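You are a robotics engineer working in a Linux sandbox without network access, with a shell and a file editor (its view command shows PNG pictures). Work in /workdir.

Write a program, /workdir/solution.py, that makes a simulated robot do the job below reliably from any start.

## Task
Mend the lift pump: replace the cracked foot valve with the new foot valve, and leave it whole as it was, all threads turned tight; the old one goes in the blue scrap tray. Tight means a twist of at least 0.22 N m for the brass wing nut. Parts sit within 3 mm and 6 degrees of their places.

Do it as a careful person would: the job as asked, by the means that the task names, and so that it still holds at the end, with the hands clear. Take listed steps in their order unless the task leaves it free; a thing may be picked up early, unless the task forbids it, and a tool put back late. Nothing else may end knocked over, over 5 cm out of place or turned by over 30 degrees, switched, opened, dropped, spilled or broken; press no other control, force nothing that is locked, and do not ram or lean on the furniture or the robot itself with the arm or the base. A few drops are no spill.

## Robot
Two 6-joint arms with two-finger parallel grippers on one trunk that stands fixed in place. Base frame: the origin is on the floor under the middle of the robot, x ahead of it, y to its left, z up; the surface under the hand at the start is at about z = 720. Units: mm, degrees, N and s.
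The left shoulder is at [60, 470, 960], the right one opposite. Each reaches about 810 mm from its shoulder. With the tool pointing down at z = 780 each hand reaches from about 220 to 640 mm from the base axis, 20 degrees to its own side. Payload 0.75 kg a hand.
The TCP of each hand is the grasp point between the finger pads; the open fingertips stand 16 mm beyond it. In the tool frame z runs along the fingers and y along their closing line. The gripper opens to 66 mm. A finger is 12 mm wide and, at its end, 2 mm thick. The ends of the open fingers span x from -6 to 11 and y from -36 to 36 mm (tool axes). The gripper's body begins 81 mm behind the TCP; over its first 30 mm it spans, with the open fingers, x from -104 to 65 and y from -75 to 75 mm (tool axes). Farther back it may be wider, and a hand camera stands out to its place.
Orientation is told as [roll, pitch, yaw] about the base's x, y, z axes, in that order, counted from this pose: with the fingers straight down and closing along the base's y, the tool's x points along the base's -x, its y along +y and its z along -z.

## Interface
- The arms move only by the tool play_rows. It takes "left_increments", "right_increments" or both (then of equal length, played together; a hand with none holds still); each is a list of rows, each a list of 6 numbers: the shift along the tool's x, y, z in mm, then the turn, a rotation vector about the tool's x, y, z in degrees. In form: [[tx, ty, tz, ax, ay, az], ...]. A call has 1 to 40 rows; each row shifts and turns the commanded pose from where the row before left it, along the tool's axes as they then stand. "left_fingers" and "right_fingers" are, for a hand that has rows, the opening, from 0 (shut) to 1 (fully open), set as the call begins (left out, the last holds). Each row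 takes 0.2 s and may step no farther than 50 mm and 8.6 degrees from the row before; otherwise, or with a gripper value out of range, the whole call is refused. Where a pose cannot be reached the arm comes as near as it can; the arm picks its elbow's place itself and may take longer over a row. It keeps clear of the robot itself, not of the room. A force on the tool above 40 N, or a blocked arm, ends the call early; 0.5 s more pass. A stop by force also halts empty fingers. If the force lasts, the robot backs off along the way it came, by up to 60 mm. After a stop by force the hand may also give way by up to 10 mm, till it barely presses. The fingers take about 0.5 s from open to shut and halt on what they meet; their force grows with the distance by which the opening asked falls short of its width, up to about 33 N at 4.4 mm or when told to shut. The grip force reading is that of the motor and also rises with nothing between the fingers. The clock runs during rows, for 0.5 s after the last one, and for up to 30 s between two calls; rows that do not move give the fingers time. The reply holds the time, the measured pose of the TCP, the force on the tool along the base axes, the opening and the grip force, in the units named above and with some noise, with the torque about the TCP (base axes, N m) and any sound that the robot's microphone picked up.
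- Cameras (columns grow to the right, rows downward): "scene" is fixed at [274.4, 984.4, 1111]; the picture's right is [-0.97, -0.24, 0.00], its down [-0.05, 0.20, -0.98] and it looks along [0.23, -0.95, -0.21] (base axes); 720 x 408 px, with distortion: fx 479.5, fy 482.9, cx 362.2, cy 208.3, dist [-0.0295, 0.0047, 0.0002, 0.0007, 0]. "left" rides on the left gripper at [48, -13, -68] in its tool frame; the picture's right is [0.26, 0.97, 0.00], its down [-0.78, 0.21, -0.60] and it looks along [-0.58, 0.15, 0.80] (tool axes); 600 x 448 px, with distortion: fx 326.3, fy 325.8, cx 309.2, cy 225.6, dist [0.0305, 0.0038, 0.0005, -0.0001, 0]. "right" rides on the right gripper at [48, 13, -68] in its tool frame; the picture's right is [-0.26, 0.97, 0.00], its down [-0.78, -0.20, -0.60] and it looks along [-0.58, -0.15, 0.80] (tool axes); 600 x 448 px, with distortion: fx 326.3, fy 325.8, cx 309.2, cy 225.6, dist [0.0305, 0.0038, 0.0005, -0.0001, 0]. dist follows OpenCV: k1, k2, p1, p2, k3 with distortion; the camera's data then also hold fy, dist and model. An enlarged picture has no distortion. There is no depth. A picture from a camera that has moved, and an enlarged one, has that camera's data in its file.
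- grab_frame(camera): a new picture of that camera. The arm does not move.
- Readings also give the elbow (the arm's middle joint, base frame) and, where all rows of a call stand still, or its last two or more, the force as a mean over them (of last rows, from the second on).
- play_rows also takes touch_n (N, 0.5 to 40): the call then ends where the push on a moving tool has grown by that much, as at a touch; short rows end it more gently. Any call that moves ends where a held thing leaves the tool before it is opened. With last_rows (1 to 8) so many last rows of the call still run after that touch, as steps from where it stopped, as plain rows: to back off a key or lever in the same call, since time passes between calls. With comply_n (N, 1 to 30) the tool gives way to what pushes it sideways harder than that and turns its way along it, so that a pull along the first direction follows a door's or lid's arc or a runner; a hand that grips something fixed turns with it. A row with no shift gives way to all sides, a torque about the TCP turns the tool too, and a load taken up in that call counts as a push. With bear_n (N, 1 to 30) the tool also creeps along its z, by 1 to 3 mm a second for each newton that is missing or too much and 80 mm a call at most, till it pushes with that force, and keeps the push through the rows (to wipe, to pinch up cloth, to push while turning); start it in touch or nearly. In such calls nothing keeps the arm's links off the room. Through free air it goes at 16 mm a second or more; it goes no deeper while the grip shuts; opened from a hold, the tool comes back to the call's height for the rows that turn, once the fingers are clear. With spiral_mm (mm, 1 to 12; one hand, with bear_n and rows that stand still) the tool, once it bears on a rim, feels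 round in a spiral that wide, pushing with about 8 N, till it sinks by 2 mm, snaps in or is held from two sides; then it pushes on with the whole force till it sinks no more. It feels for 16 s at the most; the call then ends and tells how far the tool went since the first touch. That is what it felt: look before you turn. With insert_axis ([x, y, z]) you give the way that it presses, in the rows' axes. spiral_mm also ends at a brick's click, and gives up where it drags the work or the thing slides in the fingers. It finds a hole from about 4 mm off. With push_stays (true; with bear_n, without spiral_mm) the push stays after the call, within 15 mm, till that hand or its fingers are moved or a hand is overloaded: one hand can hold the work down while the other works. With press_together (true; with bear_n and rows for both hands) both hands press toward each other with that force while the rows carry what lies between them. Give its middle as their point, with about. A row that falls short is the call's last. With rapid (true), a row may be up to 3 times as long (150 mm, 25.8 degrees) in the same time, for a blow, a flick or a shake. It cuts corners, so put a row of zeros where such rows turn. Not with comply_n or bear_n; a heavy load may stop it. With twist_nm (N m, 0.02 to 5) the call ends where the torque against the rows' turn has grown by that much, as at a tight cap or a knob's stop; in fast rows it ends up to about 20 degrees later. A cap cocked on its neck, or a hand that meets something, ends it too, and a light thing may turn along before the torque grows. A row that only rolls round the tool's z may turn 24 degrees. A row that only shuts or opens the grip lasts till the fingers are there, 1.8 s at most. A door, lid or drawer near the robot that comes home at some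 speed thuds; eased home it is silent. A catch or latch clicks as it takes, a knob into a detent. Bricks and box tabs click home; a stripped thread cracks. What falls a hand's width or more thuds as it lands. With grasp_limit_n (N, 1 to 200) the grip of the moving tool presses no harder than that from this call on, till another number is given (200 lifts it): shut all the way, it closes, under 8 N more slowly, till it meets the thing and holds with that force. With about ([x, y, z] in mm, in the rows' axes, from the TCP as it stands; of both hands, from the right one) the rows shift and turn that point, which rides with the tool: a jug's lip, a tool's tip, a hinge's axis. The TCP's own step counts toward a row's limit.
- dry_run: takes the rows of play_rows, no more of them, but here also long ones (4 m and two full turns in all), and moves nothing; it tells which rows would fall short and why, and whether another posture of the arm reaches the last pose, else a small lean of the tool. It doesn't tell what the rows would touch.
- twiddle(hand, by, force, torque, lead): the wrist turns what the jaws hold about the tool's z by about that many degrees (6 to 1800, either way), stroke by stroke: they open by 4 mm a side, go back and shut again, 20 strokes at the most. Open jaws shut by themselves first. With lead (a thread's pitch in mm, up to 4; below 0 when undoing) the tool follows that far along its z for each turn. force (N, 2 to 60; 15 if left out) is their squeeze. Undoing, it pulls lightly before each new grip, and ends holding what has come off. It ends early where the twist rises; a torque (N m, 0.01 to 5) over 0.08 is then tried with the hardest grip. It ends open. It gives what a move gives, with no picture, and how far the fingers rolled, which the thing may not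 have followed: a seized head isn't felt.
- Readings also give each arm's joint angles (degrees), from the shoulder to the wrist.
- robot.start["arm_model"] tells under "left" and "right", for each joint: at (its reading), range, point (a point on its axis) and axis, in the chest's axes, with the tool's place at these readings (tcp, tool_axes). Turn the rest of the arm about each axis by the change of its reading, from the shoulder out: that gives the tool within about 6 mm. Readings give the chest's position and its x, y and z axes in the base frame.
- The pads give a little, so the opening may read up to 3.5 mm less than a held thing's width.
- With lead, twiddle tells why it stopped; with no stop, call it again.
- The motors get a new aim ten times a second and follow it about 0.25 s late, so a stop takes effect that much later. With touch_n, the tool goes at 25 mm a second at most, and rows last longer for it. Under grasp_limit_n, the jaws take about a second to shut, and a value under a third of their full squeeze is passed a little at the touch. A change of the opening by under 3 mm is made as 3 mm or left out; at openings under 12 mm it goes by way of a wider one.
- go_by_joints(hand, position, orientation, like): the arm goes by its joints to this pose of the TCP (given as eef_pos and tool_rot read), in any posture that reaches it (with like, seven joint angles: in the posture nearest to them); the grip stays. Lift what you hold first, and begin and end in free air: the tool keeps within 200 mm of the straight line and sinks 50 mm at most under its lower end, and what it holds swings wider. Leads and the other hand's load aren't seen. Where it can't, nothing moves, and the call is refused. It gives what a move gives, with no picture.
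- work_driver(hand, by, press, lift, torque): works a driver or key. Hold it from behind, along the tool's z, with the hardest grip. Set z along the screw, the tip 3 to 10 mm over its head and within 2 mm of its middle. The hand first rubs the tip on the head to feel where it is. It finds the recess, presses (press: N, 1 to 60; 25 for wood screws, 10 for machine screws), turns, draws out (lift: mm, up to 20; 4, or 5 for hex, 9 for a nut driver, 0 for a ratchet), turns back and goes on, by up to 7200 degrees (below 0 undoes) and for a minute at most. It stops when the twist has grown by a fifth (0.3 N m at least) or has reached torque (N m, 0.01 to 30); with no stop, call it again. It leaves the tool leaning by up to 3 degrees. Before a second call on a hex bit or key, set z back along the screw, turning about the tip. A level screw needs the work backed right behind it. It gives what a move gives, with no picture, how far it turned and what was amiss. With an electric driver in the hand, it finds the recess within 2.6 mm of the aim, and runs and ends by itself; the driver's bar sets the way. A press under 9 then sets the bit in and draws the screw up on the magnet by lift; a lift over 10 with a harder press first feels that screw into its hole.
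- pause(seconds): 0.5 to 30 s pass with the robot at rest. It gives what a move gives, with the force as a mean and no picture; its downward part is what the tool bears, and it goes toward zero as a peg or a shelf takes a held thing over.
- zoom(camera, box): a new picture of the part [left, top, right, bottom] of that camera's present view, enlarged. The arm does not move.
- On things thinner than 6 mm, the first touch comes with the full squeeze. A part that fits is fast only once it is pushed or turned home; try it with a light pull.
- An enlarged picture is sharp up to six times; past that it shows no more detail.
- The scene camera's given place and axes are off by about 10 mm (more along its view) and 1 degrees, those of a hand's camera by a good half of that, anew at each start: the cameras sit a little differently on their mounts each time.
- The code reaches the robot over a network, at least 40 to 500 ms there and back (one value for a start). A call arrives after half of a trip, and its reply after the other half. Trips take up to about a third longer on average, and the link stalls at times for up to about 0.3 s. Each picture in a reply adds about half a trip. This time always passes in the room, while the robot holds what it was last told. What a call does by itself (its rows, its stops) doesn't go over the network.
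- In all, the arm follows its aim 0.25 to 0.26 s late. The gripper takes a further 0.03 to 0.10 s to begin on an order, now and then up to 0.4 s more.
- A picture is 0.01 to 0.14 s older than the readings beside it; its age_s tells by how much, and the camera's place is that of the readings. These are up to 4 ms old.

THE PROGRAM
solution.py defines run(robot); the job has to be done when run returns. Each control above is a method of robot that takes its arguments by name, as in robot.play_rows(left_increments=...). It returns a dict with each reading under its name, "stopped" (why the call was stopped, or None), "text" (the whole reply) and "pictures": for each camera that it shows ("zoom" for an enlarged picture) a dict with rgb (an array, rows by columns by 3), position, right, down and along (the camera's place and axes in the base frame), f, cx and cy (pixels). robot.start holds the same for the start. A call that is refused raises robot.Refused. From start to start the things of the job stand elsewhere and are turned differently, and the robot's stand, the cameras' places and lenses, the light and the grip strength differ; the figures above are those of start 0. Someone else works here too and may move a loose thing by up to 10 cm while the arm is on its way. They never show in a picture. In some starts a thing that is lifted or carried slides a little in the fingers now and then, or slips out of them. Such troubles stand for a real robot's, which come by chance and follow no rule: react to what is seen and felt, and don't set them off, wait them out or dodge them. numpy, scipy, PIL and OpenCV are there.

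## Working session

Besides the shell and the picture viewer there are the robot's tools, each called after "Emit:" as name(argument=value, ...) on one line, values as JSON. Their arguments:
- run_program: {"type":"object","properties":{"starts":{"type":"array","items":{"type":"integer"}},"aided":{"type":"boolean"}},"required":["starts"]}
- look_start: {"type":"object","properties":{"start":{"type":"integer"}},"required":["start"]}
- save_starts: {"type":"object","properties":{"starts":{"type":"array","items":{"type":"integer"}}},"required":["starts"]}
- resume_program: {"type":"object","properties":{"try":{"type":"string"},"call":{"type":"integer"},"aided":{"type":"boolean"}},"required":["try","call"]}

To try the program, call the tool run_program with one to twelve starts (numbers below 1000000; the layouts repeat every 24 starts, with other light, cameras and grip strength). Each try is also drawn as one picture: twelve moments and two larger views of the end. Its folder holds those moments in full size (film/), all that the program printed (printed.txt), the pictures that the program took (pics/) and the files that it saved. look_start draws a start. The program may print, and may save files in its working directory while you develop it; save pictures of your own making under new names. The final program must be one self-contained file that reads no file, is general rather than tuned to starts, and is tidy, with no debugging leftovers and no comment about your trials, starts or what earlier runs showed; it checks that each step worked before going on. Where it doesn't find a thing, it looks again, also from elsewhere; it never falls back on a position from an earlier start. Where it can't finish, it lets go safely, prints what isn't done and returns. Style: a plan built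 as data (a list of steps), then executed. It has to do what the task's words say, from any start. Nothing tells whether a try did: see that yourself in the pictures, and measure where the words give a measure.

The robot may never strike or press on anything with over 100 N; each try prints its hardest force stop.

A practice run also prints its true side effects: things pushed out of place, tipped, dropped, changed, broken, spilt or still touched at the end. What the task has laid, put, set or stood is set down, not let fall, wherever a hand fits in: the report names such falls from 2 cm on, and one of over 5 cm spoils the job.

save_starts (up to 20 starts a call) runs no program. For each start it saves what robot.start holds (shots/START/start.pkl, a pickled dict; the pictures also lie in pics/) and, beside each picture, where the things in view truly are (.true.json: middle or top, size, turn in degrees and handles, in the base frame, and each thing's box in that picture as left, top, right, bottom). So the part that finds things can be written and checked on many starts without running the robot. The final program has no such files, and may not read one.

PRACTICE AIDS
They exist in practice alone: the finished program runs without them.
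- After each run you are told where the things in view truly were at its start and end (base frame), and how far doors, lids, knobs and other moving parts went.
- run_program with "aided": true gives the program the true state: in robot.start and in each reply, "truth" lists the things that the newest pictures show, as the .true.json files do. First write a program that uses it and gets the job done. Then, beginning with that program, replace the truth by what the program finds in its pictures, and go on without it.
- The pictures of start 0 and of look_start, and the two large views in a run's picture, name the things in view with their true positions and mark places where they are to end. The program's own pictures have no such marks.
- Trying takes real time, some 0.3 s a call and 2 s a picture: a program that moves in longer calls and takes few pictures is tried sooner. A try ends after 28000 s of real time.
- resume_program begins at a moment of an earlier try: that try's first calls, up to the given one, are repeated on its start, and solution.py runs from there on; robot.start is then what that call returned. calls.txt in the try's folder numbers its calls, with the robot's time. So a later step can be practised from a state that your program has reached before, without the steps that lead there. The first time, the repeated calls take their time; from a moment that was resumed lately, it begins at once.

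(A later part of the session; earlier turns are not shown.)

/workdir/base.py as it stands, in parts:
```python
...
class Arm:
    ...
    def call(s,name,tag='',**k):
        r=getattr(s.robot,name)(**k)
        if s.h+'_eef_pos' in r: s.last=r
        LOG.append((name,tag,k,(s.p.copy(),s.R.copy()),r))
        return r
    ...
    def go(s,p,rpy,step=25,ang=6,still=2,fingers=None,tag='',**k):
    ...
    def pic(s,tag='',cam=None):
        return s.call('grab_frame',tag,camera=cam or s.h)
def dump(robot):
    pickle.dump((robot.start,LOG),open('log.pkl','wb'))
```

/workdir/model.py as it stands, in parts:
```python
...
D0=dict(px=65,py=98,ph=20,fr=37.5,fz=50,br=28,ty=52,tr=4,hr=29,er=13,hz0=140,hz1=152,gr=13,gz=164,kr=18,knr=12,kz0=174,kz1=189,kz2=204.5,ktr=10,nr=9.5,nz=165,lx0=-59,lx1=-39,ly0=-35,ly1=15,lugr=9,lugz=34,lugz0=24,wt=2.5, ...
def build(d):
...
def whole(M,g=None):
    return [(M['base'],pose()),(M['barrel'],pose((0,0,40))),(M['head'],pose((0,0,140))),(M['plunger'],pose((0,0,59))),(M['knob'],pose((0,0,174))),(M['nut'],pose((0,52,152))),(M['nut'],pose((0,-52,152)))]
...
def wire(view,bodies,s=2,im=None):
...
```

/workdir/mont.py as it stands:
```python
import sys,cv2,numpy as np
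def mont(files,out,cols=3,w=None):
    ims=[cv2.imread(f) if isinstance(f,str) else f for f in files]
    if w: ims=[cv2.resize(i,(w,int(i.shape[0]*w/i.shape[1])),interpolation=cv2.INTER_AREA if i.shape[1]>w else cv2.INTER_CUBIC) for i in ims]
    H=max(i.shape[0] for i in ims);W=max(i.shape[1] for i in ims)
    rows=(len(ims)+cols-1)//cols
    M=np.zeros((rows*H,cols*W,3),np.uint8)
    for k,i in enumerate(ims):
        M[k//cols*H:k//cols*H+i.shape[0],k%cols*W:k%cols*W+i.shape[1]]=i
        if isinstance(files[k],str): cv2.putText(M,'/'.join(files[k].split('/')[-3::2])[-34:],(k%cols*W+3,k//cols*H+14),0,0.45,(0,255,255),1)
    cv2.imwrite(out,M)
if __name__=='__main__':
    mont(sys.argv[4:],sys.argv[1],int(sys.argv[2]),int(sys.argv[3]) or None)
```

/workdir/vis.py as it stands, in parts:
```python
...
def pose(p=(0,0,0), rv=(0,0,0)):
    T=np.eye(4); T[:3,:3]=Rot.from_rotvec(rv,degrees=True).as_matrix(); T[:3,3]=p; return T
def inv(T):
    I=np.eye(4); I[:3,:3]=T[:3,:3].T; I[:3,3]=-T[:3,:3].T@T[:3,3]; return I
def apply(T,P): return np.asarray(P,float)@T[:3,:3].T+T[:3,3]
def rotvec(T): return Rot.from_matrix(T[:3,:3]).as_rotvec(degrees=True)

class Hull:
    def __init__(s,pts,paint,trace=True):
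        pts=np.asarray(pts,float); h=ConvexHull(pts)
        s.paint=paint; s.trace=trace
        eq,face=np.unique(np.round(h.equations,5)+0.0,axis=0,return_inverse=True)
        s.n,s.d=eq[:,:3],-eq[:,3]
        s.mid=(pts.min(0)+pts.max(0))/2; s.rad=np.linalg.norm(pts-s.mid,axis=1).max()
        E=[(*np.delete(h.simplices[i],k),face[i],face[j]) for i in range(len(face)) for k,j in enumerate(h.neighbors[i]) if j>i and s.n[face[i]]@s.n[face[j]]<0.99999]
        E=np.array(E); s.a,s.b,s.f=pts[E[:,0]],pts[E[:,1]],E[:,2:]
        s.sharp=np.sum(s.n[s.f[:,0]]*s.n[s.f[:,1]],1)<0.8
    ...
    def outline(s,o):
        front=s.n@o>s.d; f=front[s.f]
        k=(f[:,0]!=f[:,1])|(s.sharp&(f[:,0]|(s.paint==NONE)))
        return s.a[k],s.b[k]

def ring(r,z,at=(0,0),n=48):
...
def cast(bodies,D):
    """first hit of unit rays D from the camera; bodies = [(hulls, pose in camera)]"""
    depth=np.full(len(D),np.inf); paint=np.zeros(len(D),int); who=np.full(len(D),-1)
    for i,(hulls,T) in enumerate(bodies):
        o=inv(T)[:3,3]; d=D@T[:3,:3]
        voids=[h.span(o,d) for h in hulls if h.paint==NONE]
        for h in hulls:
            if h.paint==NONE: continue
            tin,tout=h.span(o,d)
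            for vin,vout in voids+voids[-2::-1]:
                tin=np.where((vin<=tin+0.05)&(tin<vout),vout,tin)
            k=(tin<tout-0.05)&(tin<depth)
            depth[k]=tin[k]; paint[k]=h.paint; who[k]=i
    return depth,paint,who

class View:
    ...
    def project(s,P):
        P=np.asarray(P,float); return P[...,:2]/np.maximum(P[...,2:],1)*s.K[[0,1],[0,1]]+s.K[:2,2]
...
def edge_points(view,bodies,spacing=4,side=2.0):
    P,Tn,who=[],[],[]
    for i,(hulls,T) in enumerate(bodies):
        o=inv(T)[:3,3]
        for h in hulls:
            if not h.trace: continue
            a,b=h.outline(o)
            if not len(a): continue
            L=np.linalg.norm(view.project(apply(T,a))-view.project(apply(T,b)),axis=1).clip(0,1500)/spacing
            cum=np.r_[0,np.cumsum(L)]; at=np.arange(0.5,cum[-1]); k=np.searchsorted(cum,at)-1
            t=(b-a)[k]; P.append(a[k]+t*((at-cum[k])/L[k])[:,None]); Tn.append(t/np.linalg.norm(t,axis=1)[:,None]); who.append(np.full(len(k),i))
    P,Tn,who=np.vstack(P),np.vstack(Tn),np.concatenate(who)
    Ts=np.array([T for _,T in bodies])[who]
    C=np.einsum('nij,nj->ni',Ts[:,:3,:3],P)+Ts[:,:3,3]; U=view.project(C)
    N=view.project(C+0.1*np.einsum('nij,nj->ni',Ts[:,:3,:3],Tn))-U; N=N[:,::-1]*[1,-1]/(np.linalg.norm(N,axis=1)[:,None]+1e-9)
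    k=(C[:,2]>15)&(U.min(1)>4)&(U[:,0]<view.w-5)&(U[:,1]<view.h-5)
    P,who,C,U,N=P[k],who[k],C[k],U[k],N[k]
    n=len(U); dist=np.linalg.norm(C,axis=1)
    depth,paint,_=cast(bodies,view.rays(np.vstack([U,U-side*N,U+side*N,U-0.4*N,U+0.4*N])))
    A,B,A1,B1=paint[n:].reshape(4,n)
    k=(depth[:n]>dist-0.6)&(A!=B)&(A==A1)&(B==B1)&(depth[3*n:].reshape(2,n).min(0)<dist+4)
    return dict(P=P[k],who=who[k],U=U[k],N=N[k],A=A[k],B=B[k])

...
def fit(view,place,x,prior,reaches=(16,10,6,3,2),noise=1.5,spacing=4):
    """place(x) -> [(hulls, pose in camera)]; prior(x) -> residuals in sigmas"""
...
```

View /workdir/v/a.png

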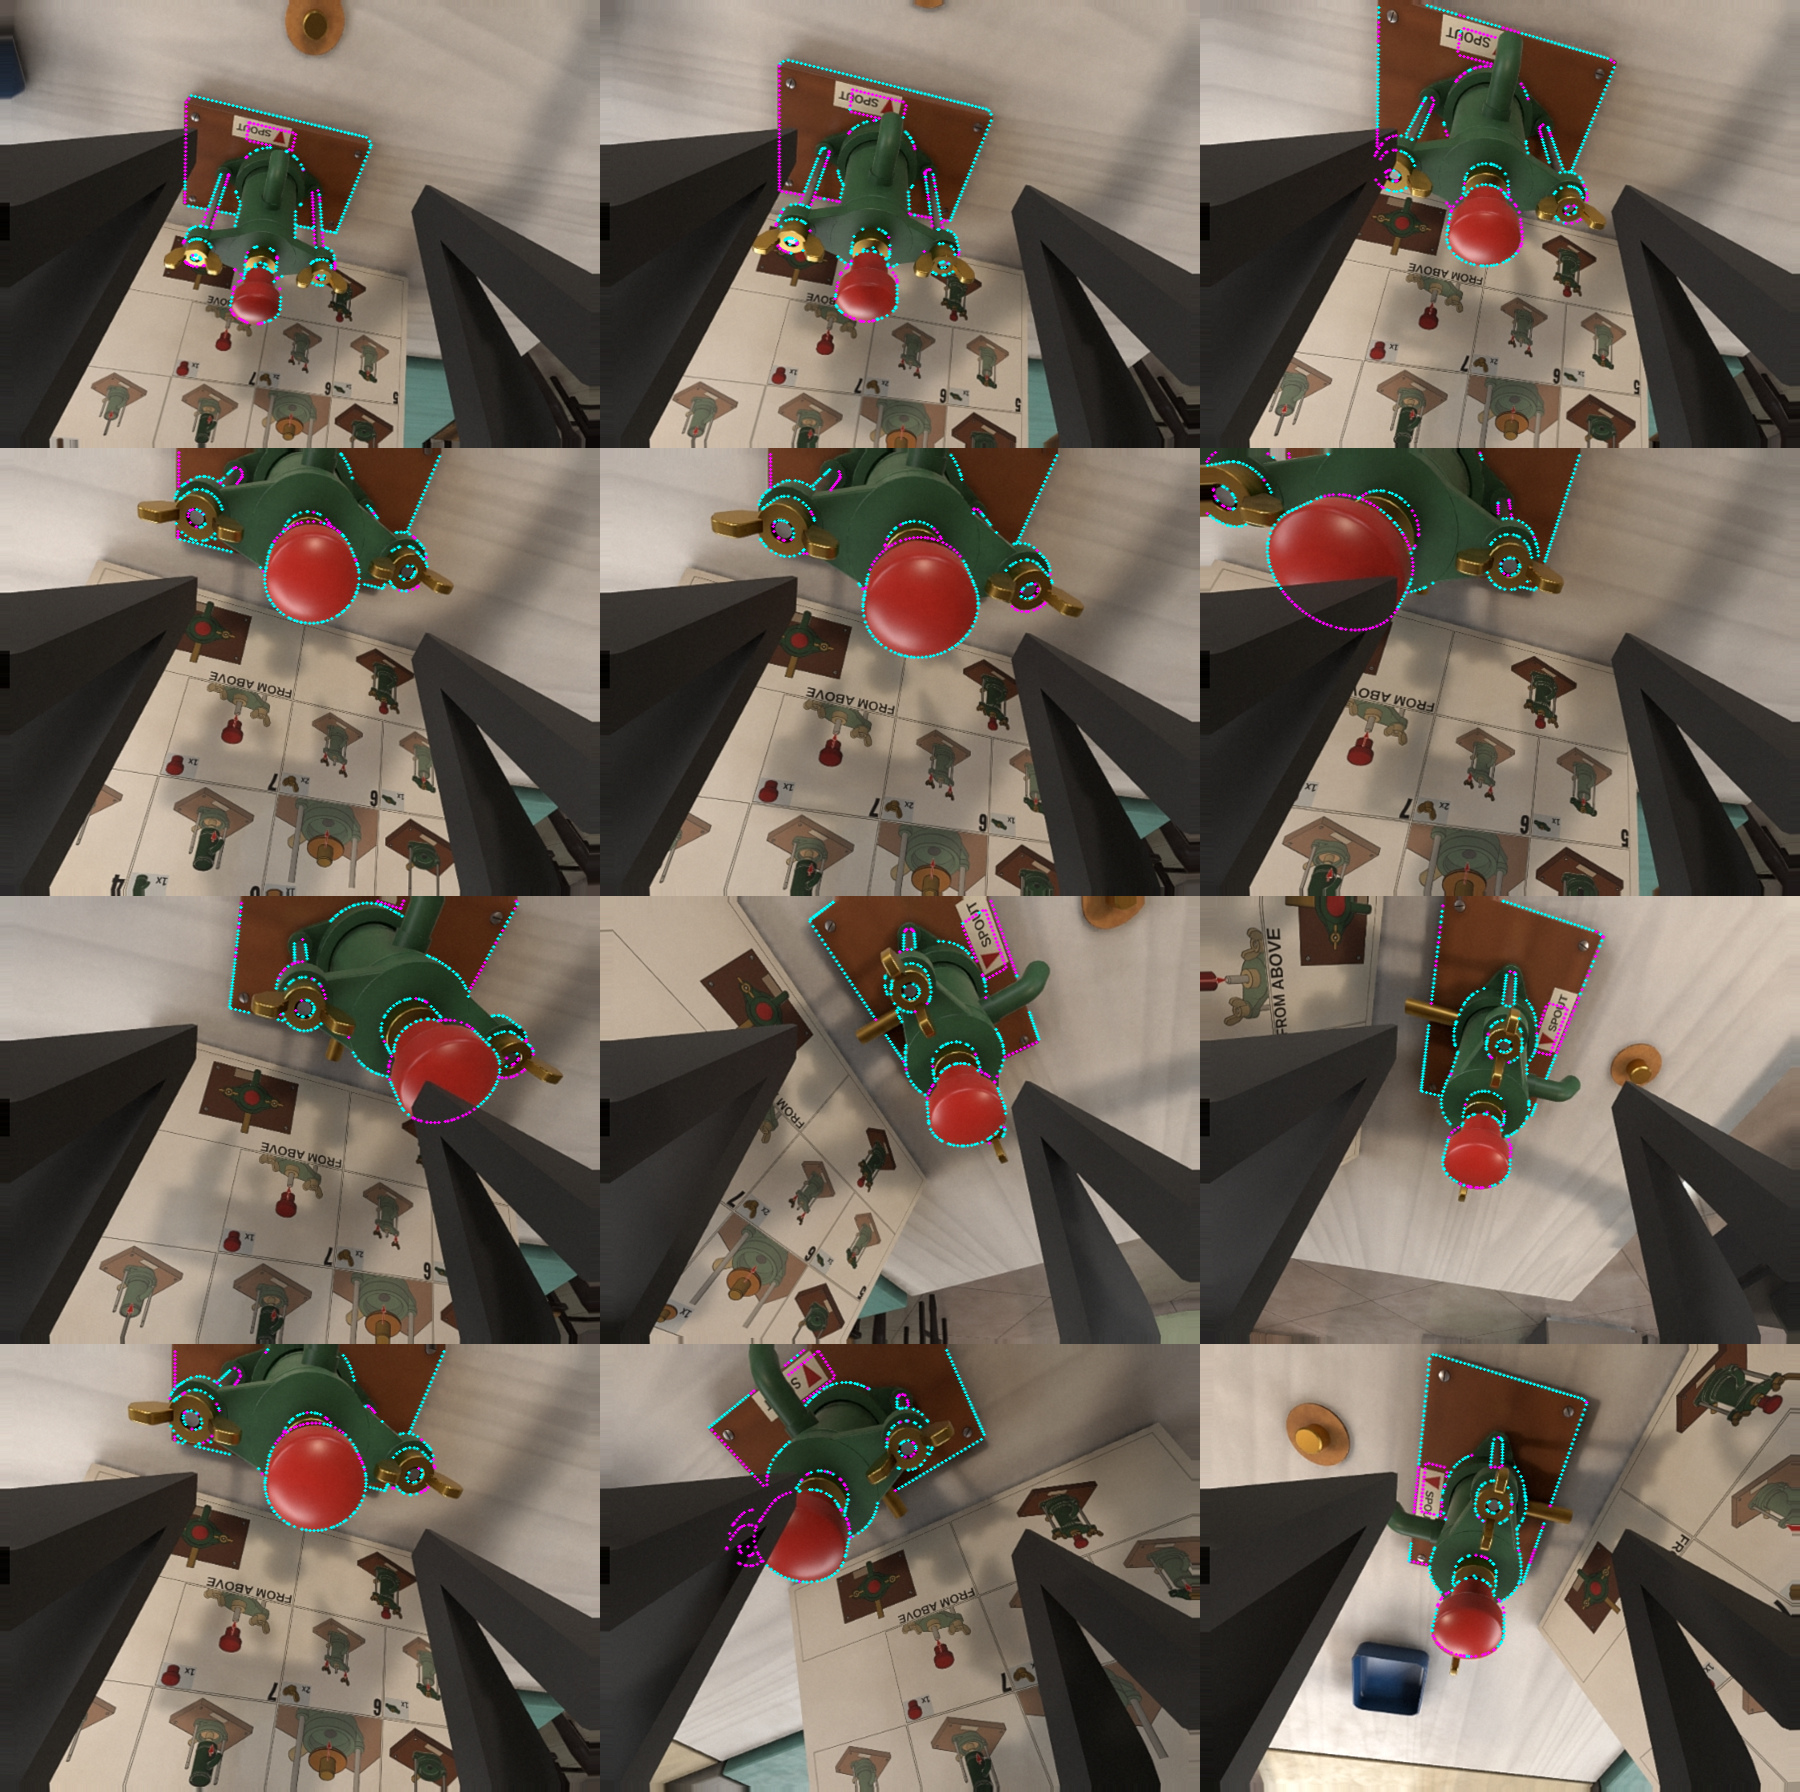

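```bash
cd /workdir; python - <<'E'
import re
s=open('vis.py').read()
s=s.replace("E=np.array(E); s.a,s.b,s.f","E=np.array(E); s.pts=pts; s.E=E[:,:2]; s.a,s.b,s.f")
s=s.replace("        return s.a[k],s.b[k]","        s.k=k\n        return s.a[k],s.b[k]")
s=s.replace("P,Tn,who=[],[],[]","P,Tn,who,ID=[],[],[],[]").replace("        for h in hulls:\n            if not h.trace","        for hi,h in enumerate(hulls):\n            if not h.trace")
s=s.replace("who.append(np.full(len(k),i))","who.append(np.full(len(k),i)); ID.append(np.c_[np.full(len(k),hi),h.E[h.k][k],(at-cum[k])/L[k]])")
s=s.replace("P,who,C,U,N=P[k],who[k],C[k],U[k],N[k]","P,who,C,U,N=P[k],who[k],C[k],U[k],N[k];ID=np.vstack(ID)[k]")
s=s.replace("return dict(P=P[k],","return dict(ID=ID[k],P=P[k],")
open('vis.py','w').write(s)
E
cat > dimfit.py <<'E'
from model import *
def pts_of(bodies,e):
    P=np.zeros((len(e['U']),3));ID=e['ID']
    for i,(hulls,T) in enumerate(bodies):
        for hi,h in enumerate(hulls):
            k=(e['who']==i)&(ID[:,0]==hi)
            if k.any(): P[k]=h.pts[ID[k,1].astype(int)]*(1-ID[k,3:])+h.pts[ID[k,2].astype(int)]*ID[k,3:]
    return P
def dimfit(items,build,D,keys,reaches=(8,6,4,3,2,2),sig=3):
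    """items: dicts with view, place(M,x), x, prior(x)"""
    D=dict(D);Ds=dict(D)
    for reach in reaches:
        M=build(D);Mk=[build({**D,k:D[k]+0.01}) for k in keys]
        H=np.eye(len(keys))/sig**2;g=np.array([D[k]-Ds[k] for k in keys])/sig**2;oks=[]
        for it in items:
            v=it['view'];place=lambda x:it['place'](M,x)
            it['x'],e,cov=fit(v,place,it['x'],it['prior'],reaches=(reach,));it['e']=e
            if cov is None: continue
            x=it['x'];oks.append(e['ok'].mean())
            def miss(B,P):
                Ts=np.array([T for _,T in B])[e['who']]
                return np.sum((v.project(np.einsum('nij,nj->ni',Ts[:,:3,:3],P)+Ts[:,:3,3])-e['Q'])*e['N'],1)
            r=miss(place(x),e['P']);sc=reach*0.3;w=e['good']/np.sqrt(1+(r/sc)**2)/1.0;p=it['prior'](x)
            Jx=np.array([np.r_[(miss(place(x+d),e['P'])-r)*w,it['prior'](x+d)-p] for d in np.eye(len(x))*1e-3]).T*1e3
            Jd=np.array([np.r_[(miss(B,pts_of(B,e))-r)*w,0*p] for B in [it['place'](m,x) for m in Mk]]).T*100
            A=np.c_[Jd,np.r_[r*w,p]];A=A-Jx@np.linalg.lstsq(Jx,A,rcond=None)[0]
            H+=A[:,:-1].T@A[:,:-1];g+=A[:,:-1].T@A[:,-1]
        d=-np.linalg.solve(H,g)
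        for k,q in zip(keys,d):D[k]+=q
        print(reach,'ok',np.mean(oks).round(3),flush=True)
    print({k:(round(float(D[k]),2),round(float(s),2)) for k,s in zip(keys,np.sqrt(np.diag(np.linalg.inv(H))))})
    return D
E
cat > t3.py <<'E'
from dimfit import *
import pickle,json
from mont import mont
st,LOG=pickle.load(open('runs/005_start0/log.pkl','rb'))
Tp=pose((555,280,720));items=[]
D0.update(py=100,lx0=-61,ly0=-47,ly1=12)
M=build(D0)
def add(v,Tp,x0):
    def place(M,x):
        C=inv(v.read@pose(x[:3],x[3:]))@Tp
        return [(h,C@T) for h,T in whole(M)]
    prior=lambda x:x/[20,20,20,5,5,5]
    x,e,cov=fit(v,lambda x:place(M,x),x0,prior,reaches=(60,30,20,16,10,6))
    items.append(dict(view=v,place=place,x=x,prior=prior))
for i,l in enumerate(LOG):
    if l[0]!='grab_frame' or l[1]!='v' or i>42:continue
    add(View(l[4]['pictures']['left']),Tp,[-1,-3,0,-2,1,1])
for n in (6,7):
    p=json.load(open(f'runs/004_start7/pics/00{n}_zoom.json'));p['rgb']=cv2.imread(f'runs/004_start7/pics/00{n}_zoom.png')[...,::-1].copy()
    add(View(p),pose((555,-159,720),(0,0,-45)),[9,8,-3,-.6,-.2,-.5])
keys='px py ph fr fz br hr er gr gz kr knr kz1 kz2 ktr nr nz lx0 lx1 ly0 ly1 tr rodz'.split()
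D=dimfit(items,build,D0,keys)
for it in items:print(it['x'].round(2),it['e']['ok'].mean().round(2))
M=build(D)
mont([wire(it['view'],it['place'](M,it['x'])) for it in [items[k] for k in (-1,-2,-3,6)]],'v/a.png',2,1000)
E
python t3.py
```

```text
8 ok 0.612
6 ok 0.749
4 ok 0.777
3 ok 0.794
2 ok 0.806
2 ok 0.81
{'px': (64.17, 0.07), 'py': (99.18, 0.07), 'ph': (19.72, 0.12), 'fr': (37.83, 0.06), 'fz': (48.64, 0.28), 'br': (27.83, 0.06), 'hr': (28.76, 0.06), 'er': (12.87, 0.04), 'gr': (12.87, 0.04), 'gz': (162.81, 0.22), 'kr': (17.88, 0.03), 'knr': (11.84, 0.04), 'kz1': (193.55, 0.12), 'kz2': (205.23, 0.1), 'ktr': (10.61, 0.32), 'nr': (9.46, 0.03), 'nz': (164.3, 0.1), 'lx0': (-62.84, 0.09), 'lx1': (-40.66, 0.09), 'ly0': (-50.27, 0.12), 'ly1': (10.05, 0.12), 'tr': (3.91, 0.04), 'rodz': (161.53, 0.17)}
[-1.26 -2.63  1.1  -2.71  0.68  1.49] 0.79
[-1.44 -3.02  0.65 -2.7   0.76  1.6 ] 0.84
[-2.55 -2.26  0.69 -2.41  1.12  1.43] 0.77
[-2.58 -3.1   0.43 -2.49  1.26  1.31] 0.91
[-2.61 -3.03  0.29 -2.52  1.19  1.42] 0.91
[-2.34 -2.24  0.35 -2.23  1.25  1.69] 0.78
[-3.26 -3.36  0.68 -2.56  1.32  1.2 ] 0.89
[-0.24 -5.86 -0.17 -3.17 -0.1  -0.18] 0.96
[ 2.8  -4.08 -1.4  -1.89 -1.24 -1.48] 0.96
[-3.17 -2.82  0.35 -2.48  1.35  1.34] 0.91
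[-3.24  0.78  1.14 -0.43  1.89  1.8 ] 0.75
[-1.58  4.16  0.87  1.6   1.23  1.22] 0.93
[-1.59 -2.55  0.83 -2.6   0.8   1.77] 0.71
[-1.13 -3.04  0.36 -2.51  0.03  2.1 ] 0.64
[-2.93 -2.82 -1.54 -2.15 -1.26  1.98] 0.65
[ 4.14 -4.41 -3.93 -0.43  0.17 -0.54] 0.73
[ 3.75 -5.22 -2.4  -0.48  0.17 -0.55] 0.65
```

View /workdir/v/a.png

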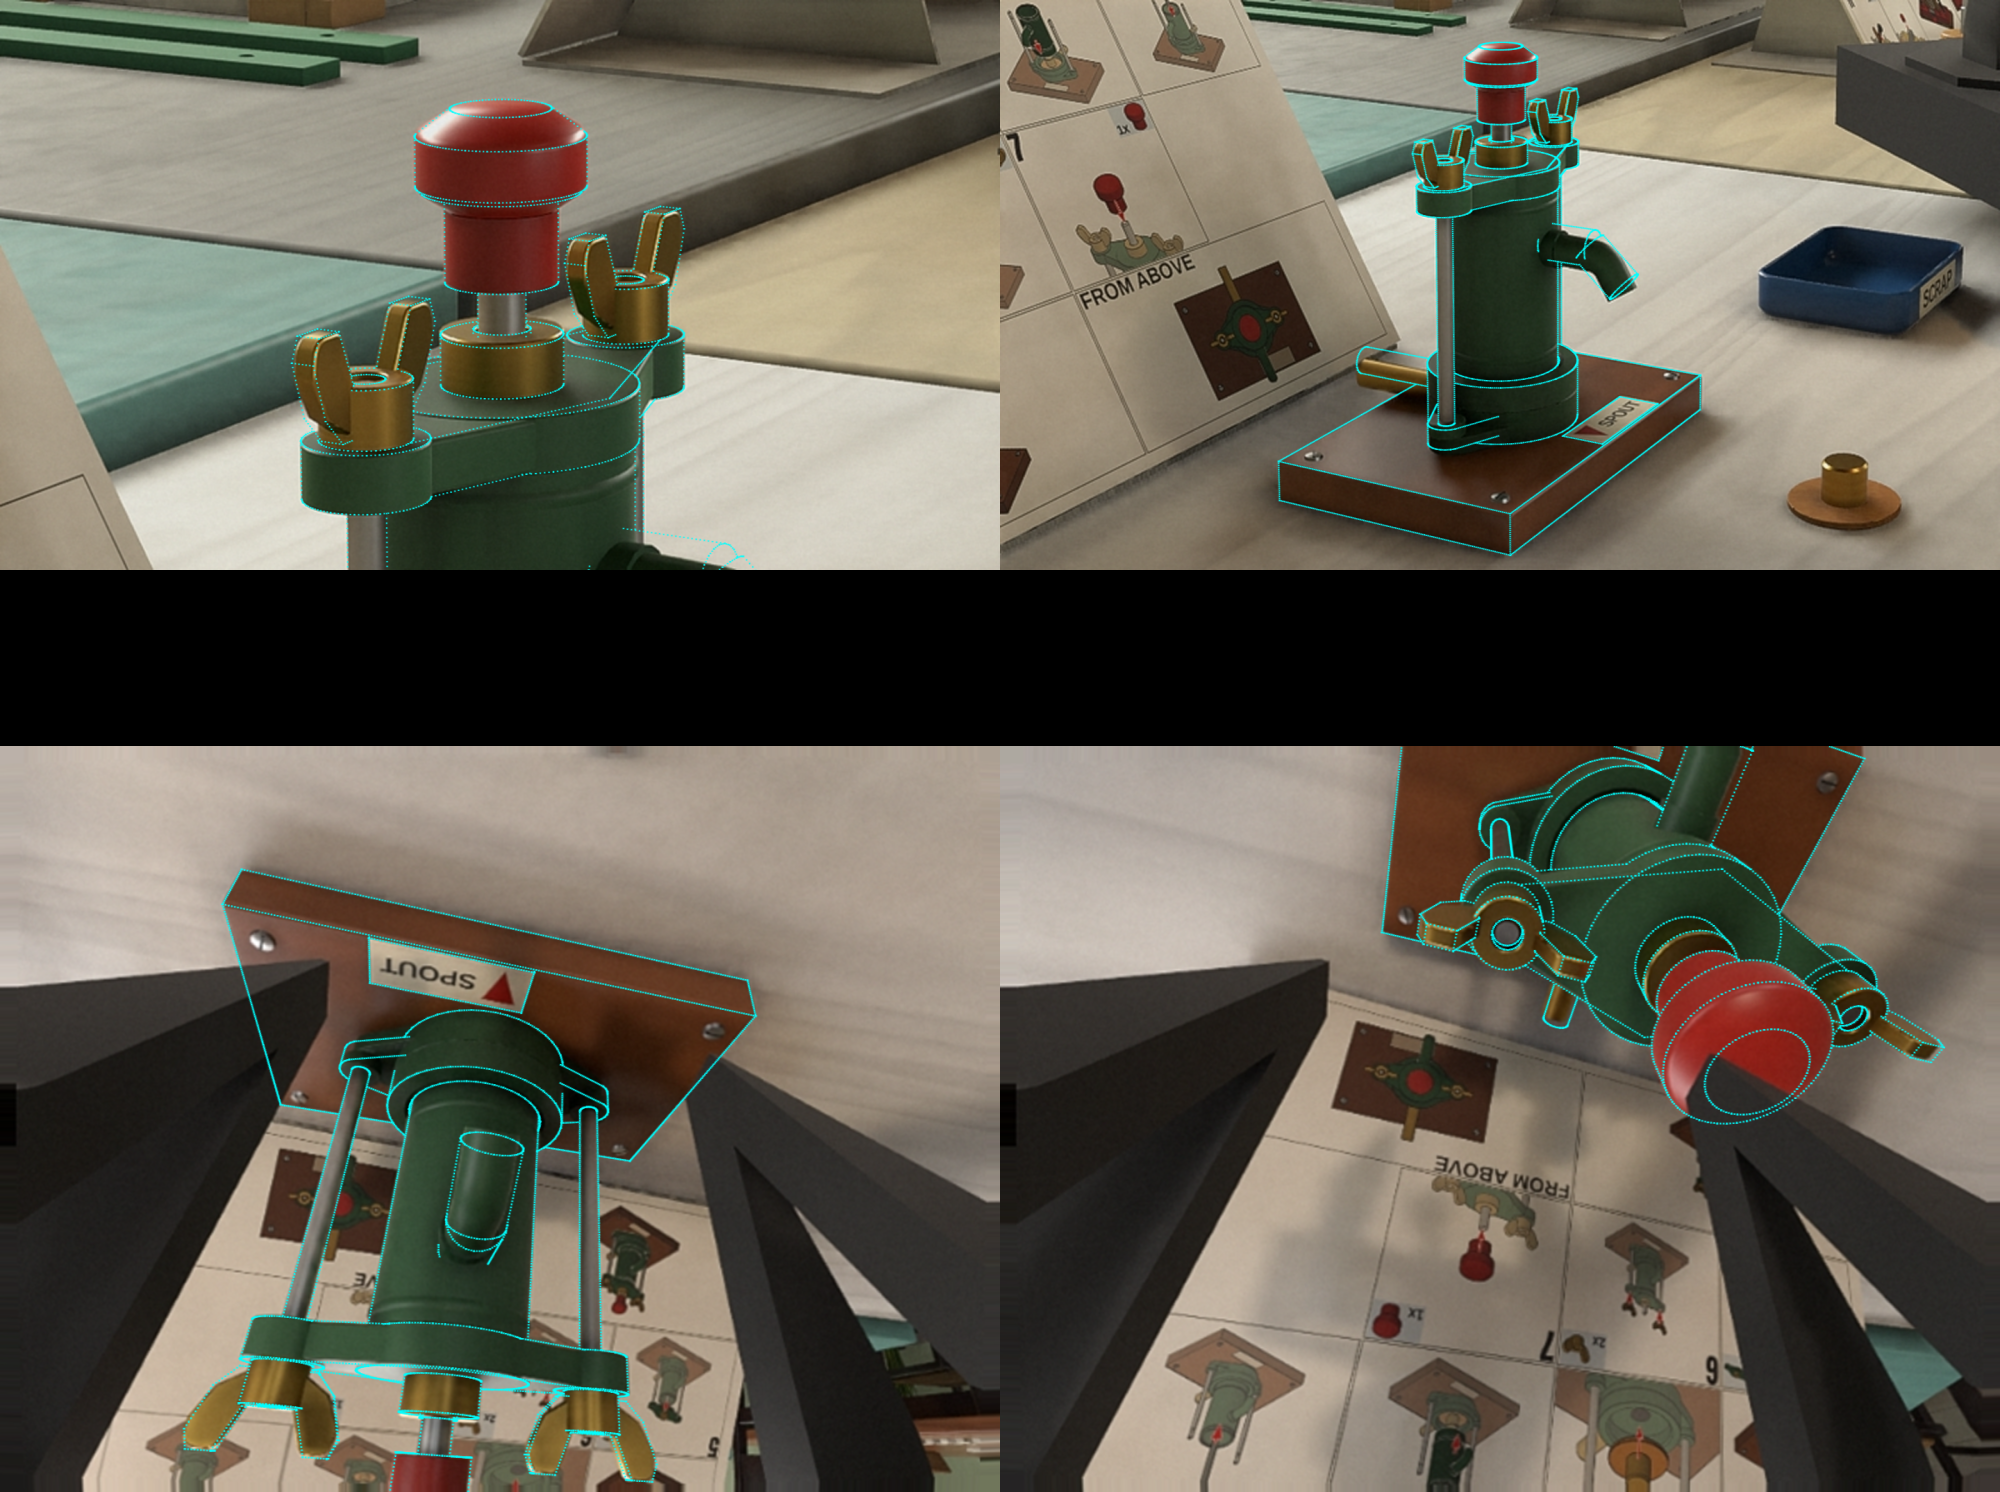

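```bash
cd /workdir; cat > kin.py <<'E'
from vis import *
R0=np.diag([-1.,1.,-1.])
def read_pose(r,hand):
    T=np.eye(4);T[:3,:3]=Rot.from_euler('xyz',r[hand+'_tool_rot'],degrees=True).as_matrix()@R0;T[:3,3]=r[hand+'_eef_pos'];return T
class Chain:
    def __init__(s,start,hand):
        m=start['arm_model'][hand];s.use=[0,1,3,4,5,6]
        s.q0=np.array(m['at'])[s.use];s.pt=np.array(m['point'])[s.use]+start['chest position']
        s.ax=np.array(m['axis'])[s.use];s.ax/=np.linalg.norm(s.ax,axis=1)[:,None]
        s.T0=np.eye(4);s.T0[:3,:3]=Rot.from_matrix(np.array(m['tool_axes']).T).as_matrix();s.T0[:3,3]=np.array(m['tcp'])+start['chest position']
    def fk(s,q):
        T=np.eye(4);P=[];A=[]
        Rs=Rot.from_rotvec(s.ax*(q-s.q0)[:,None],degrees=True).as_matrix()
        for p,a,R in zip(s.pt,s.ax,Rs):
            P.append(apply(T,p));A.append(T[:3,:3]@a)
            S=np.eye(4);S[:3,:3]=R;S[:3,3]=p-R@p;T=T@S
        T=T@s.T0;P=np.array(P);A=np.array(A)
        return T,np.vstack([np.cross(A,T[:3,3]-P).T*np.pi/180,A.T]),P,A
    def ik(s,T,q):
        for _ in range(8):
            F,J,_,_=s.fk(q);q=q+np.linalg.solve(J,np.r_[T[:3,3]-F[:3,3],rotvec(T@inv(F))])
        return q
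E
cat >> t3.py <<'E'
pickle.dump([(it['view'].read,it['x']) for it in items[:-2]],open('cams0.pkl','wb'))
E
sed -i 's/^keys=.*/D0.update(px=64.2,py=99.2,fz=49,fr=37.9,kz1=193.5,kz2=205.2,gz=163,nz=164.3,lx0=-62.8,lx1=-40.7,ly0=-50.2,ly1=10,rodz=161.5);&/' t3.py; python t3.py >/dev/null
cat > t4.py <<'E'
from kin import *
import pickle
np.set_printoptions(suppress=True,linewidth=200,precision=2)
st,LOG=pickle.load(open('runs/005_start0/log.pkl','rb'))
ch=Chain(st,'left');cams=pickle.load(open('cams0.pkl','rb'))
data=[];k=0
for i,l in enumerate(LOG):
    if l[0]=='play_rows':
        r=l[4];q=np.array(r['left_joint angles'])[ch.use];T=read_pose(r,'left');F=ch.fk(q)[0]
        C=np.eye(4);C[:3,3]=l[3][0];C[:3,:3]=l[3][1];qc=ch.ik(C,q);qm=ch.ik(T,q)
        print(i,q,'fkerr',T[:3,3]-F[:3,3],'lag',qc-qm)
        if l[1]=='v' and k<len(cams):
            rd,x=cams[k];k+=1;data.append((qm,T,rd,rd@pose(x[:3],x[3:])))
print(LOG[14][4].keys())
E0=inv(data[0][1])@data[0][2];print(E0)
def res(x,mode):
    out=[]
    for q,T,rd,tr in data:
        F,J,P,A=ch.fk(q)
        dq=x[:6].copy()
        if mode: dq[1:5]+=x[16:20]*J[2,1:5]/8
        C=pose(x[12:15],(0,0,0))@ch.fk(q+dq)[0]@inv(F)@rd@pose(x[6:9],x[9:12])
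        d=inv(C)@tr;out.append(np.r_[d[:3,3],rotvec(d)*3])
    return np.r_[np.concatenate(out),x[:6]/3*.3,x[6:9]/5*.3,x[9:12]/.6*.3,x[12:15]/2*.3,x[15:]*.3]
for mode in (0,1):
    r=least_squares(res,np.zeros(20),args=(mode,));print(r.x);print(r.fun[:6*len(data)].reshape(-1,6)/[1,1,1,3,3,3])
E
python t4.py
```

```text
0 [ 18.1  -5.5  80.4   0.  106.3  18.1] fkerr [ 0.07 -0.02 -0.24] lag [ 0.01 -0.04  0.04  0.   -0.    0.01]
1 [ 18.1  -5.5  80.4   0.  106.3  18.1] fkerr [ 0.07 -0.02 -0.24] lag [ 0.01 -0.04  0.04  0.   -0.    0.01]
3 [ 18.1  -5.5  80.4   0.  106.2  18.1] fkerr [-0.07 -0.01 -0.24] lag [-0.01 -0.02  0.02  0.03  0.09 -0.01]
5 [ 18.1  -5.5  80.4   0.  106.1  18.1] fkerr [-0.1  -0.1  -0.13] lag [ 0.01 -0.    0.03 -0.03  0.2  -0.  ]
7 [ 18.1  -5.5  80.4   0.1 106.3  18.1] fkerr [ 0.17 -0.2   0.06] lag [-0.01 -0.06  0.13 -0.1  -0.04 -0.04]
9 [ 18.1  -5.5  80.4   0.1 106.2  18.1] fkerr [ 0.04 -0.19  0.06] lag [-0.02 -0.1   0.18 -0.1  -0.04 -0.05]
11 [ 18.1  -5.5  80.4   0.1 106.1  18.1] fkerr [-0.29 -0.19 -0.13] lag [ 0.   -0.02  0.04 -0.17  0.13 -0.04]
13 [28.9  6.7 92.2  0.  81.  29.1] fkerr [-0.1  -0.08  0.28] lag [ 0.25  0.01  0.97  0.1  -0.81  0.03]
15 [26.4 15.7 84.6 -0.2 80.3 26.3] fkerr [ 0.13 -0.51  0.51] lag [-0.48  0.05 -0.11  0.23 -0.38 -0.41]
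17 [23.7 25.1 70.2 -0.2 85.1 23.7] fkerr [-0.01 -0.29 -0.22] lag [-0.34 -0.19  0.06  0.15 -0.26 -0.36]
19 [21.2 38.5 47.8 -0.2 94.3 21.2] fkerr [ 0.16 -0.35  0.61] lag [-0.23 -0.75  0.92  0.23 -0.69 -0.31]
21 [21.2 38.4 53.1 -0.2 88.5 21.2] fkerr [ 0.04 -0.13  0.42] lag [-0.21 -0.75  1.5   0.22 -0.73 -0.22]
23 [15.7 35.  59.1  0.  87.1 15.9] fkerr [ 0.19  0.11 -0.1 ] lag [-0.09 -1.71  1.08 -0.01 -0.52 -0.38]
25 [25.9 44.6 40.5 -0.1 95.5 25.7] fkerr [-0.34 -0.33  0.26] lag [ 0.09 -0.15 -0.13  0.19 -0.26  0.31]
27 [ 25.9  46.4  33.   -0.1 101.3  70.7] fkerr [-0.27 -0.39 -0.36] lag [ 0.11 -0.91  1.47  0.14 -1.25  0.33]
29 [ 28.3  56.7  13.1  -0.1 110.7 118.3] fkerr [-0.33 -0.48  0.27] lag [ 0.25 -2.34  4.47  0.17 -2.67  0.21]
31 [21.1 39.8 47.4  0.  94.2 21. ] fkerr [0.   0.12 0.41] lag [-0.08 -2.02  1.24 -0.   -0.61 -0.07]
33 [ 15.9  34.8  55.7  -0.1  90.7 -29.2] fkerr [0.03 0.33 0.4 ] lag [-0.26 -1.56  0.84  0.05 -0.4  -0.16]
35 [ 12.9  32.9  58.9  -0.1  89.4 -77.1] fkerr [ 0.3  -0.09  0.42] lag [-0.34 -1.51  0.79  0.04 -0.43 -0.45]
37 [23.3 15.9 89.   0.  76.  23.5] fkerr [ 0.04 -0.4   0.08] lag [ 0.2  -0.99  0.55  0.05 -0.45 -0.01]
39 [ 27.8  20.1 103.5  -0.1  56.   28. ] fkerr [-0.57  0.31 -0.49] lag [ 0.06  0.29  0.68  0.06 -0.66 -0.18]
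41 [ 32.9  13.8 118.7 -20.5  32.8  48.9] fkerr [-0.1   0.    0.36] lag [ 0.2  -0.69  0.33  0.23 -0.13 -0.17]
43 [25.3 28.3 89.6  7.9 79.  23.8] fkerr [-0.14  0.12  0.2 ] lag [-1.35  3.19 -1.71  0.21  0.18 -2.75]
45 [ 29.3  23.3 114.2  -2.   41.5  31.8] fkerr [-0.09 -0.45  0.07] lag [-1.17  2.25 -1.07  2.   -0.12 -3.77]
47 [31.2  4.4 94.9 -1.5 80.5 32.3] fkerr [ 0.21 -0.18  0.43] lag [-2.01  2.3  -1.68  1.54 -0.27 -3.17]
dict_keys(['stopped', 'text', 'taken', 'truth', 'pictures'])
[[  0.26  -0.77  -0.58  46.71]
 [  0.97   0.21   0.15 -13.34]
 [  0.    -0.6    0.8  -67.56]
 [  0.     0.     0.     1.  ]]
[ 0.64 -0.07  0.08 -2.53 -0.46  0.31  0.68  0.51 -0.31 -0.6   0.05  0.07 -2.12 -3.87 -1.5   0.    0.    0.    0.    0.  ]
[[-0.06 -0.34 -0.12 -0.07 -0.07 -0.04]
 [ 0.3  -0.48 -0.28 -0.11 -0.08 -0.02]
 [-0.54  0.66  0.07  0.17  0.11 -0.11]
 [ 0.31 -0.08  0.01  0.   -0.09  0.05]
 [ 0.16  0.01  0.02 -0.   -0.02 -0.03]
 [ 0.27  0.67 -0.07  0.09 -0.1   0.1 ]
 [-0.02 -0.27  0.4   0.04  0.06  0.08]
 [ 0.34 -0.72  0.46 -0.04 -0.03  0.05]
 [-0.3   0.08 -0.19  0.08 -0.07  0.09]
 [-0.16  0.2   0.01  0.   -0.06  0.11]
 [-0.1   0.11  0.15  0.02 -0.02 -0.07]
 [-0.14  0.39 -0.43  0.17  0.07 -0.09]
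 [-0.04  0.06  0.02 -0.09  0.01 -0.04]
 [ 0.03 -0.15 -0.1  -0.15  0.12 -0.08]
 [-0.04 -0.13  0.03 -0.13  0.17 -0.  ]]
[ 0.61 -0.42  0.24 -2.54 -0.4   0.28  0.71  0.61 -0.41 -0.58  0.06  0.06 -1.86 -4.25 -2.44 -0.   -0.21  0.2  -0.13 -0.44]
[[-0.2  -0.3   0.05 -0.03 -0.04 -0.02]
 [ 0.23 -0.48 -0.16 -0.09 -0.06 -0.  ]
 [-0.57  0.66  0.14  0.18  0.12 -0.1 ]
 [ 0.31 -0.07 -0.01 -0.01 -0.09  0.05]
 [ 0.18 -0.   -0.02 -0.02 -0.03 -0.03]
 [ 0.3   0.68 -0.06  0.08 -0.1   0.09]
 [ 0.   -0.29  0.3   0.02  0.05  0.07]
 [ 0.37 -0.69  0.38 -0.05 -0.04  0.04]
 [-0.24  0.21 -0.28  0.08 -0.08  0.09]
 [-0.15  0.2  -0.03 -0.01 -0.06  0.11]
 [-0.07  0.1   0.15  0.01 -0.03 -0.08]
 [-0.1   0.32 -0.45  0.15  0.06 -0.1 ]
 [-0.07  0.06  0.13 -0.07  0.03 -0.03]
 [ 0.06 -0.22 -0.09 -0.14  0.14 -0.08]
 [-0.06 -0.16 -0.04 -0.11  0.14 -0.  ]]
```

```bash
cd /workdir
cat > e1.py <<'E'
def zoom_at(a,P,half,tag=''):
    c=a.robot.start['pictures']['scene'];d=np.array(P)-c['position'];z=d@c['along'];u=c['cx']+c['f']*(d@c['right'])/z;v=c['cy']+c['f']*(d@c['down'])/z;h=half*c['f']/z
    return a.call('zoom',tag,camera='scene',box=[int(max(0,u-h*1.76)),int(max(0,v-h)),int(min(720,u+h*1.76)),int(min(408,v+h))])
def run(robot):
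    a=Arm(robot,'left')
    try:
        P=np.array([400,560,980])
        for yaw,f in [(15,1),(15,0.3),(105,1),(105,.3),(-75,0.3),(-75,0)]:
            a.go(P,(0,0,yaw),fingers=f,still=4);zoom_at(a,P+[0,0,35],70)
        a.go(P,(0,0,15));zoom_at(a,P+[0,0,90],130)
        a.go(P,(0,0,105),fingers=1);zoom_at(a,P+[0,0,90],130)
        a.go((400,500,900),(0,0,90))
        for f in [1,.75,.5,.25,0.1]:
            a.go(a.p,a.R,fingers=f,still=4,tag=f'f{f}');r=a.pic(f'f{f}');a.call('zoom',f'z{f}',camera='left',box=[150,80,480,280])
    finally: dump(robot)
E
cat base.py e1.py > solution.py
```

```text
(no output)
```

Emit:
run_program(starts=[0])

```text
start 0: the program ran to its end; ended at 45 s after 32 calls; force stops 0; side effects: none; picture: runs/006_start0/film.png
truly, at the start (base frame, mm): new foot valve middle [396.0, 290.0, 732.0], turned -60.0 degrees; pump barrel middle [532.0, 280.0, 810.0], turned -90.0 degrees; pump plunger middle [555.0, 280.0, 844.0], turned -90.0 degrees; pump head middle [555.0, 280.0, 872.0], turned -90.0 degrees; brass wing nut middle [555.0, 332.0, 884.0], turned -90.0 degrees; brass wing nut middle [555.0, 228.0, 884.0], turned -90.0 degrees; red pump knob middle [555.0, 280.0, 913.0], turned -90.0 degrees; brass bush middle [375.0, -546.0, 731.0], turned -90.0 degrees; brass bush middle [445.0, -540.0, 731.0], turned -90.0 degrees; pale roller middle [570.0, -547.0, 793.0], turned -90.0 degrees; brass bush middle [375.0, -614.0, 731.0], turned -90.0 degrees; brass bush middle [445.0, -608.0, 731.0], turned -90.0 degrees; pale roller middle [570.0, -625.0, 793.0], turned -90.0 degrees; brass bush middle [445.0, -676.0, 731.0], turned -90.0 degrees; brass bush middle [375.0, -682.0, 731.0], turned -90.0 degrees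; roller holder middle [570.0, -625.0, 734.0], turned -90.0 degrees
truly, at the end (base frame, mm): new foot valve middle [396.0, 290.0, 732.0], turned -60.0 degrees; pump barrel middle [532.0, 280.0, 810.0], turned -90.0 degrees; pump plunger middle [555.0, 280.0, 844.0], turned -90.0 degrees; pump head middle [555.0, 280.0, 872.0], turned -90.0 degrees; brass wing nut middle [555.0, 332.0, 884.0], turned -90.0 degrees; brass wing nut middle [555.0, 228.0, 884.0], turned -90.0 degrees; red pump knob middle [555.0, 280.0, 913.0], turned -90.0 degrees; brass bush middle [375.0, -546.0, 731.0], turned -90.0 degrees; brass bush middle [445.0, -540.0, 731.0], turned -90.0 degrees; pale roller middle [570.0, -547.0, 793.0], turned -90.0 degrees; brass bush middle [375.0, -614.0, 731.0], turned -90.0 degrees; brass bush middle [445.0, -608.0, 731.0], turned -90.0 degrees; pale roller middle [570.0, -625.0, 793.0], turned -90.0 degrees; brass bush middle [445.0, -676.0, 731.0], turned -90.0 degrees; brass bush middle [375.0, -682.0, 731.0], turned -90.0 degrees; roller holder middle [570.0, -625.0, 734.0], turned -90.0 degrees
 t 3.6 cmd [400. 560. 980.] [ 0.  0. 15.] meas [401.5, 557.8, 982.9] [-0.6, -0.1, 14.8] F [1.1, -0.2, 4.1] T [-0.09, 0.05, 0.07] w 66.1 0.0 None []
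 t 5.9 cmd [400. 560. 980.] [ 0.  0. 15.] meas [401.7, 557.9, 982.6] [-0.6, -0.1, 14.8] F [1.2, 0.7, 3.1] T [-0.04, 0.11, 0.09] w 19.9 0.1 None []
 t 10.6 cmd [400. 560. 980.] [  0.   0. 105.] meas [401.2, 557.8, 981.4] [0.0, 0.6, 104.3] F [0.6, 0.5, 2.2] T [-0.05, 0.05, -0.09] w 65.8 0.1 None []
 t 12.8 cmd [400. 560. 980.] [  0.   0. 105.] meas [401.0, 557.9, 980.6] [0.0, 0.6, 104.5] F [1.9, 0.3, 2.9] T [0.02, 0.03, -0.1] w 19.9 0.0 None []
 t 20.5 cmd [400. 560. 980.] [  0.   0. -75.] meas [400.4, 557.9, 980.4] [-0.2, -0.7, -75.1] F [0.0, -0.1, 1.4] T [-0.04, 0.08, 0.07] w 19.9 0.1 None []
 t 22.7 cmd [400. 560. 980.] [  0.   0. -75.] meas [400.5, 557.9, 980.4] [-0.1, -0.7, -75.1] F [1.3, -0.7, 1.2] T [-0.05, 0.07, 0.06] w 0.0 25.5 None []
 t 27.0 cmd [400. 560. 980.] [ 0.  0. 15.] meas [400.3, 558.0, 980.4] [-0.6, 0.2, 14.7] F [-0.2, -0.1, -0.3] T [-0.01, -0.09, -0.09] w 0.0 25.7 None []
 t 31.3 cmd [400. 560. 980.] [  0.   0. 105.] meas [400.9, 558.2, 980.4] [0.0, 0.6, 104.6] F [-2.2, 0.3, 0.8] T [-0.07, 0.06, -0.12] w 65.8 0.0 None []
 t 33.5 cmd [400. 500. 900.] [ 0.  0. 90.] meas [403.1, 500.3, 904.4] [-0.5, 0.5, 90.5] F [0.7, 0.3, 3.7] T [-0.07, 0.1, 0.13] w 65.8 0.1 None []
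f1 t 35.1 cmd [400. 500. 900.] [ 0.  0. 90.] meas [403.1, 500.3, 904.4] [-0.5, 0.5, 90.5] F [1.7, 0.1, 3.6] T [-0.06, 0.12, 0.1] w 65.8 0.1 None []
f0.75 t 37.5 cmd [400. 500. 900.] [ 0.  0. 90.] meas [403.2, 500.3, 904.4] [-0.5, 0.5, 90.4] F [0.7, 0.4, 3.1] T [-0.06, 0.1, 0.04] w 49.7 0.2 None []
f0.5 t 39.9 cmd [400. 500. 900.] [ 0.  0. 90.] meas [403.4, 500.3, 904.4] [-0.6, 0.5, 90.4] F [0.5, 1.4, 3.1] T [-0.08, 0.09, 0.1] w 32.5 0.1 None []
f0.25 t 42.3 cmd [400. 500. 900.] [ 0.  0. 90.] meas [402.8, 500.1, 903.4] [-0.5, 0.5, 90.4] F [1.5, 0.4, 2.1] T [-0.07, 0.09, 0.08] w 16.8 0.1 None []
f0.1 t 44.7 cmd [400. 500. 900.] [ 0.  0. 90.] meas [402.9, 500.1, 903.4] [-0.6, 0.5, 90.4] F [1.4, 1.2, 3.5] T [-0.08, 0.08, 0.07] w 7.3 0.0 None []
```

```bash
cd /workdir; python mont.py v/a.png 2 0 $(ls runs/006_start0/pics/*zoom.png | sed -n 1,8p); python mont.py v/b.png 3 0 $(ls runs/006_start0/pics/*zoom.png | sed -n '9p;11p;13p') $(ls runs/006_start0/pics/*left.png | sed -n '2p;4p;6p')
```

```text
(no output)
```

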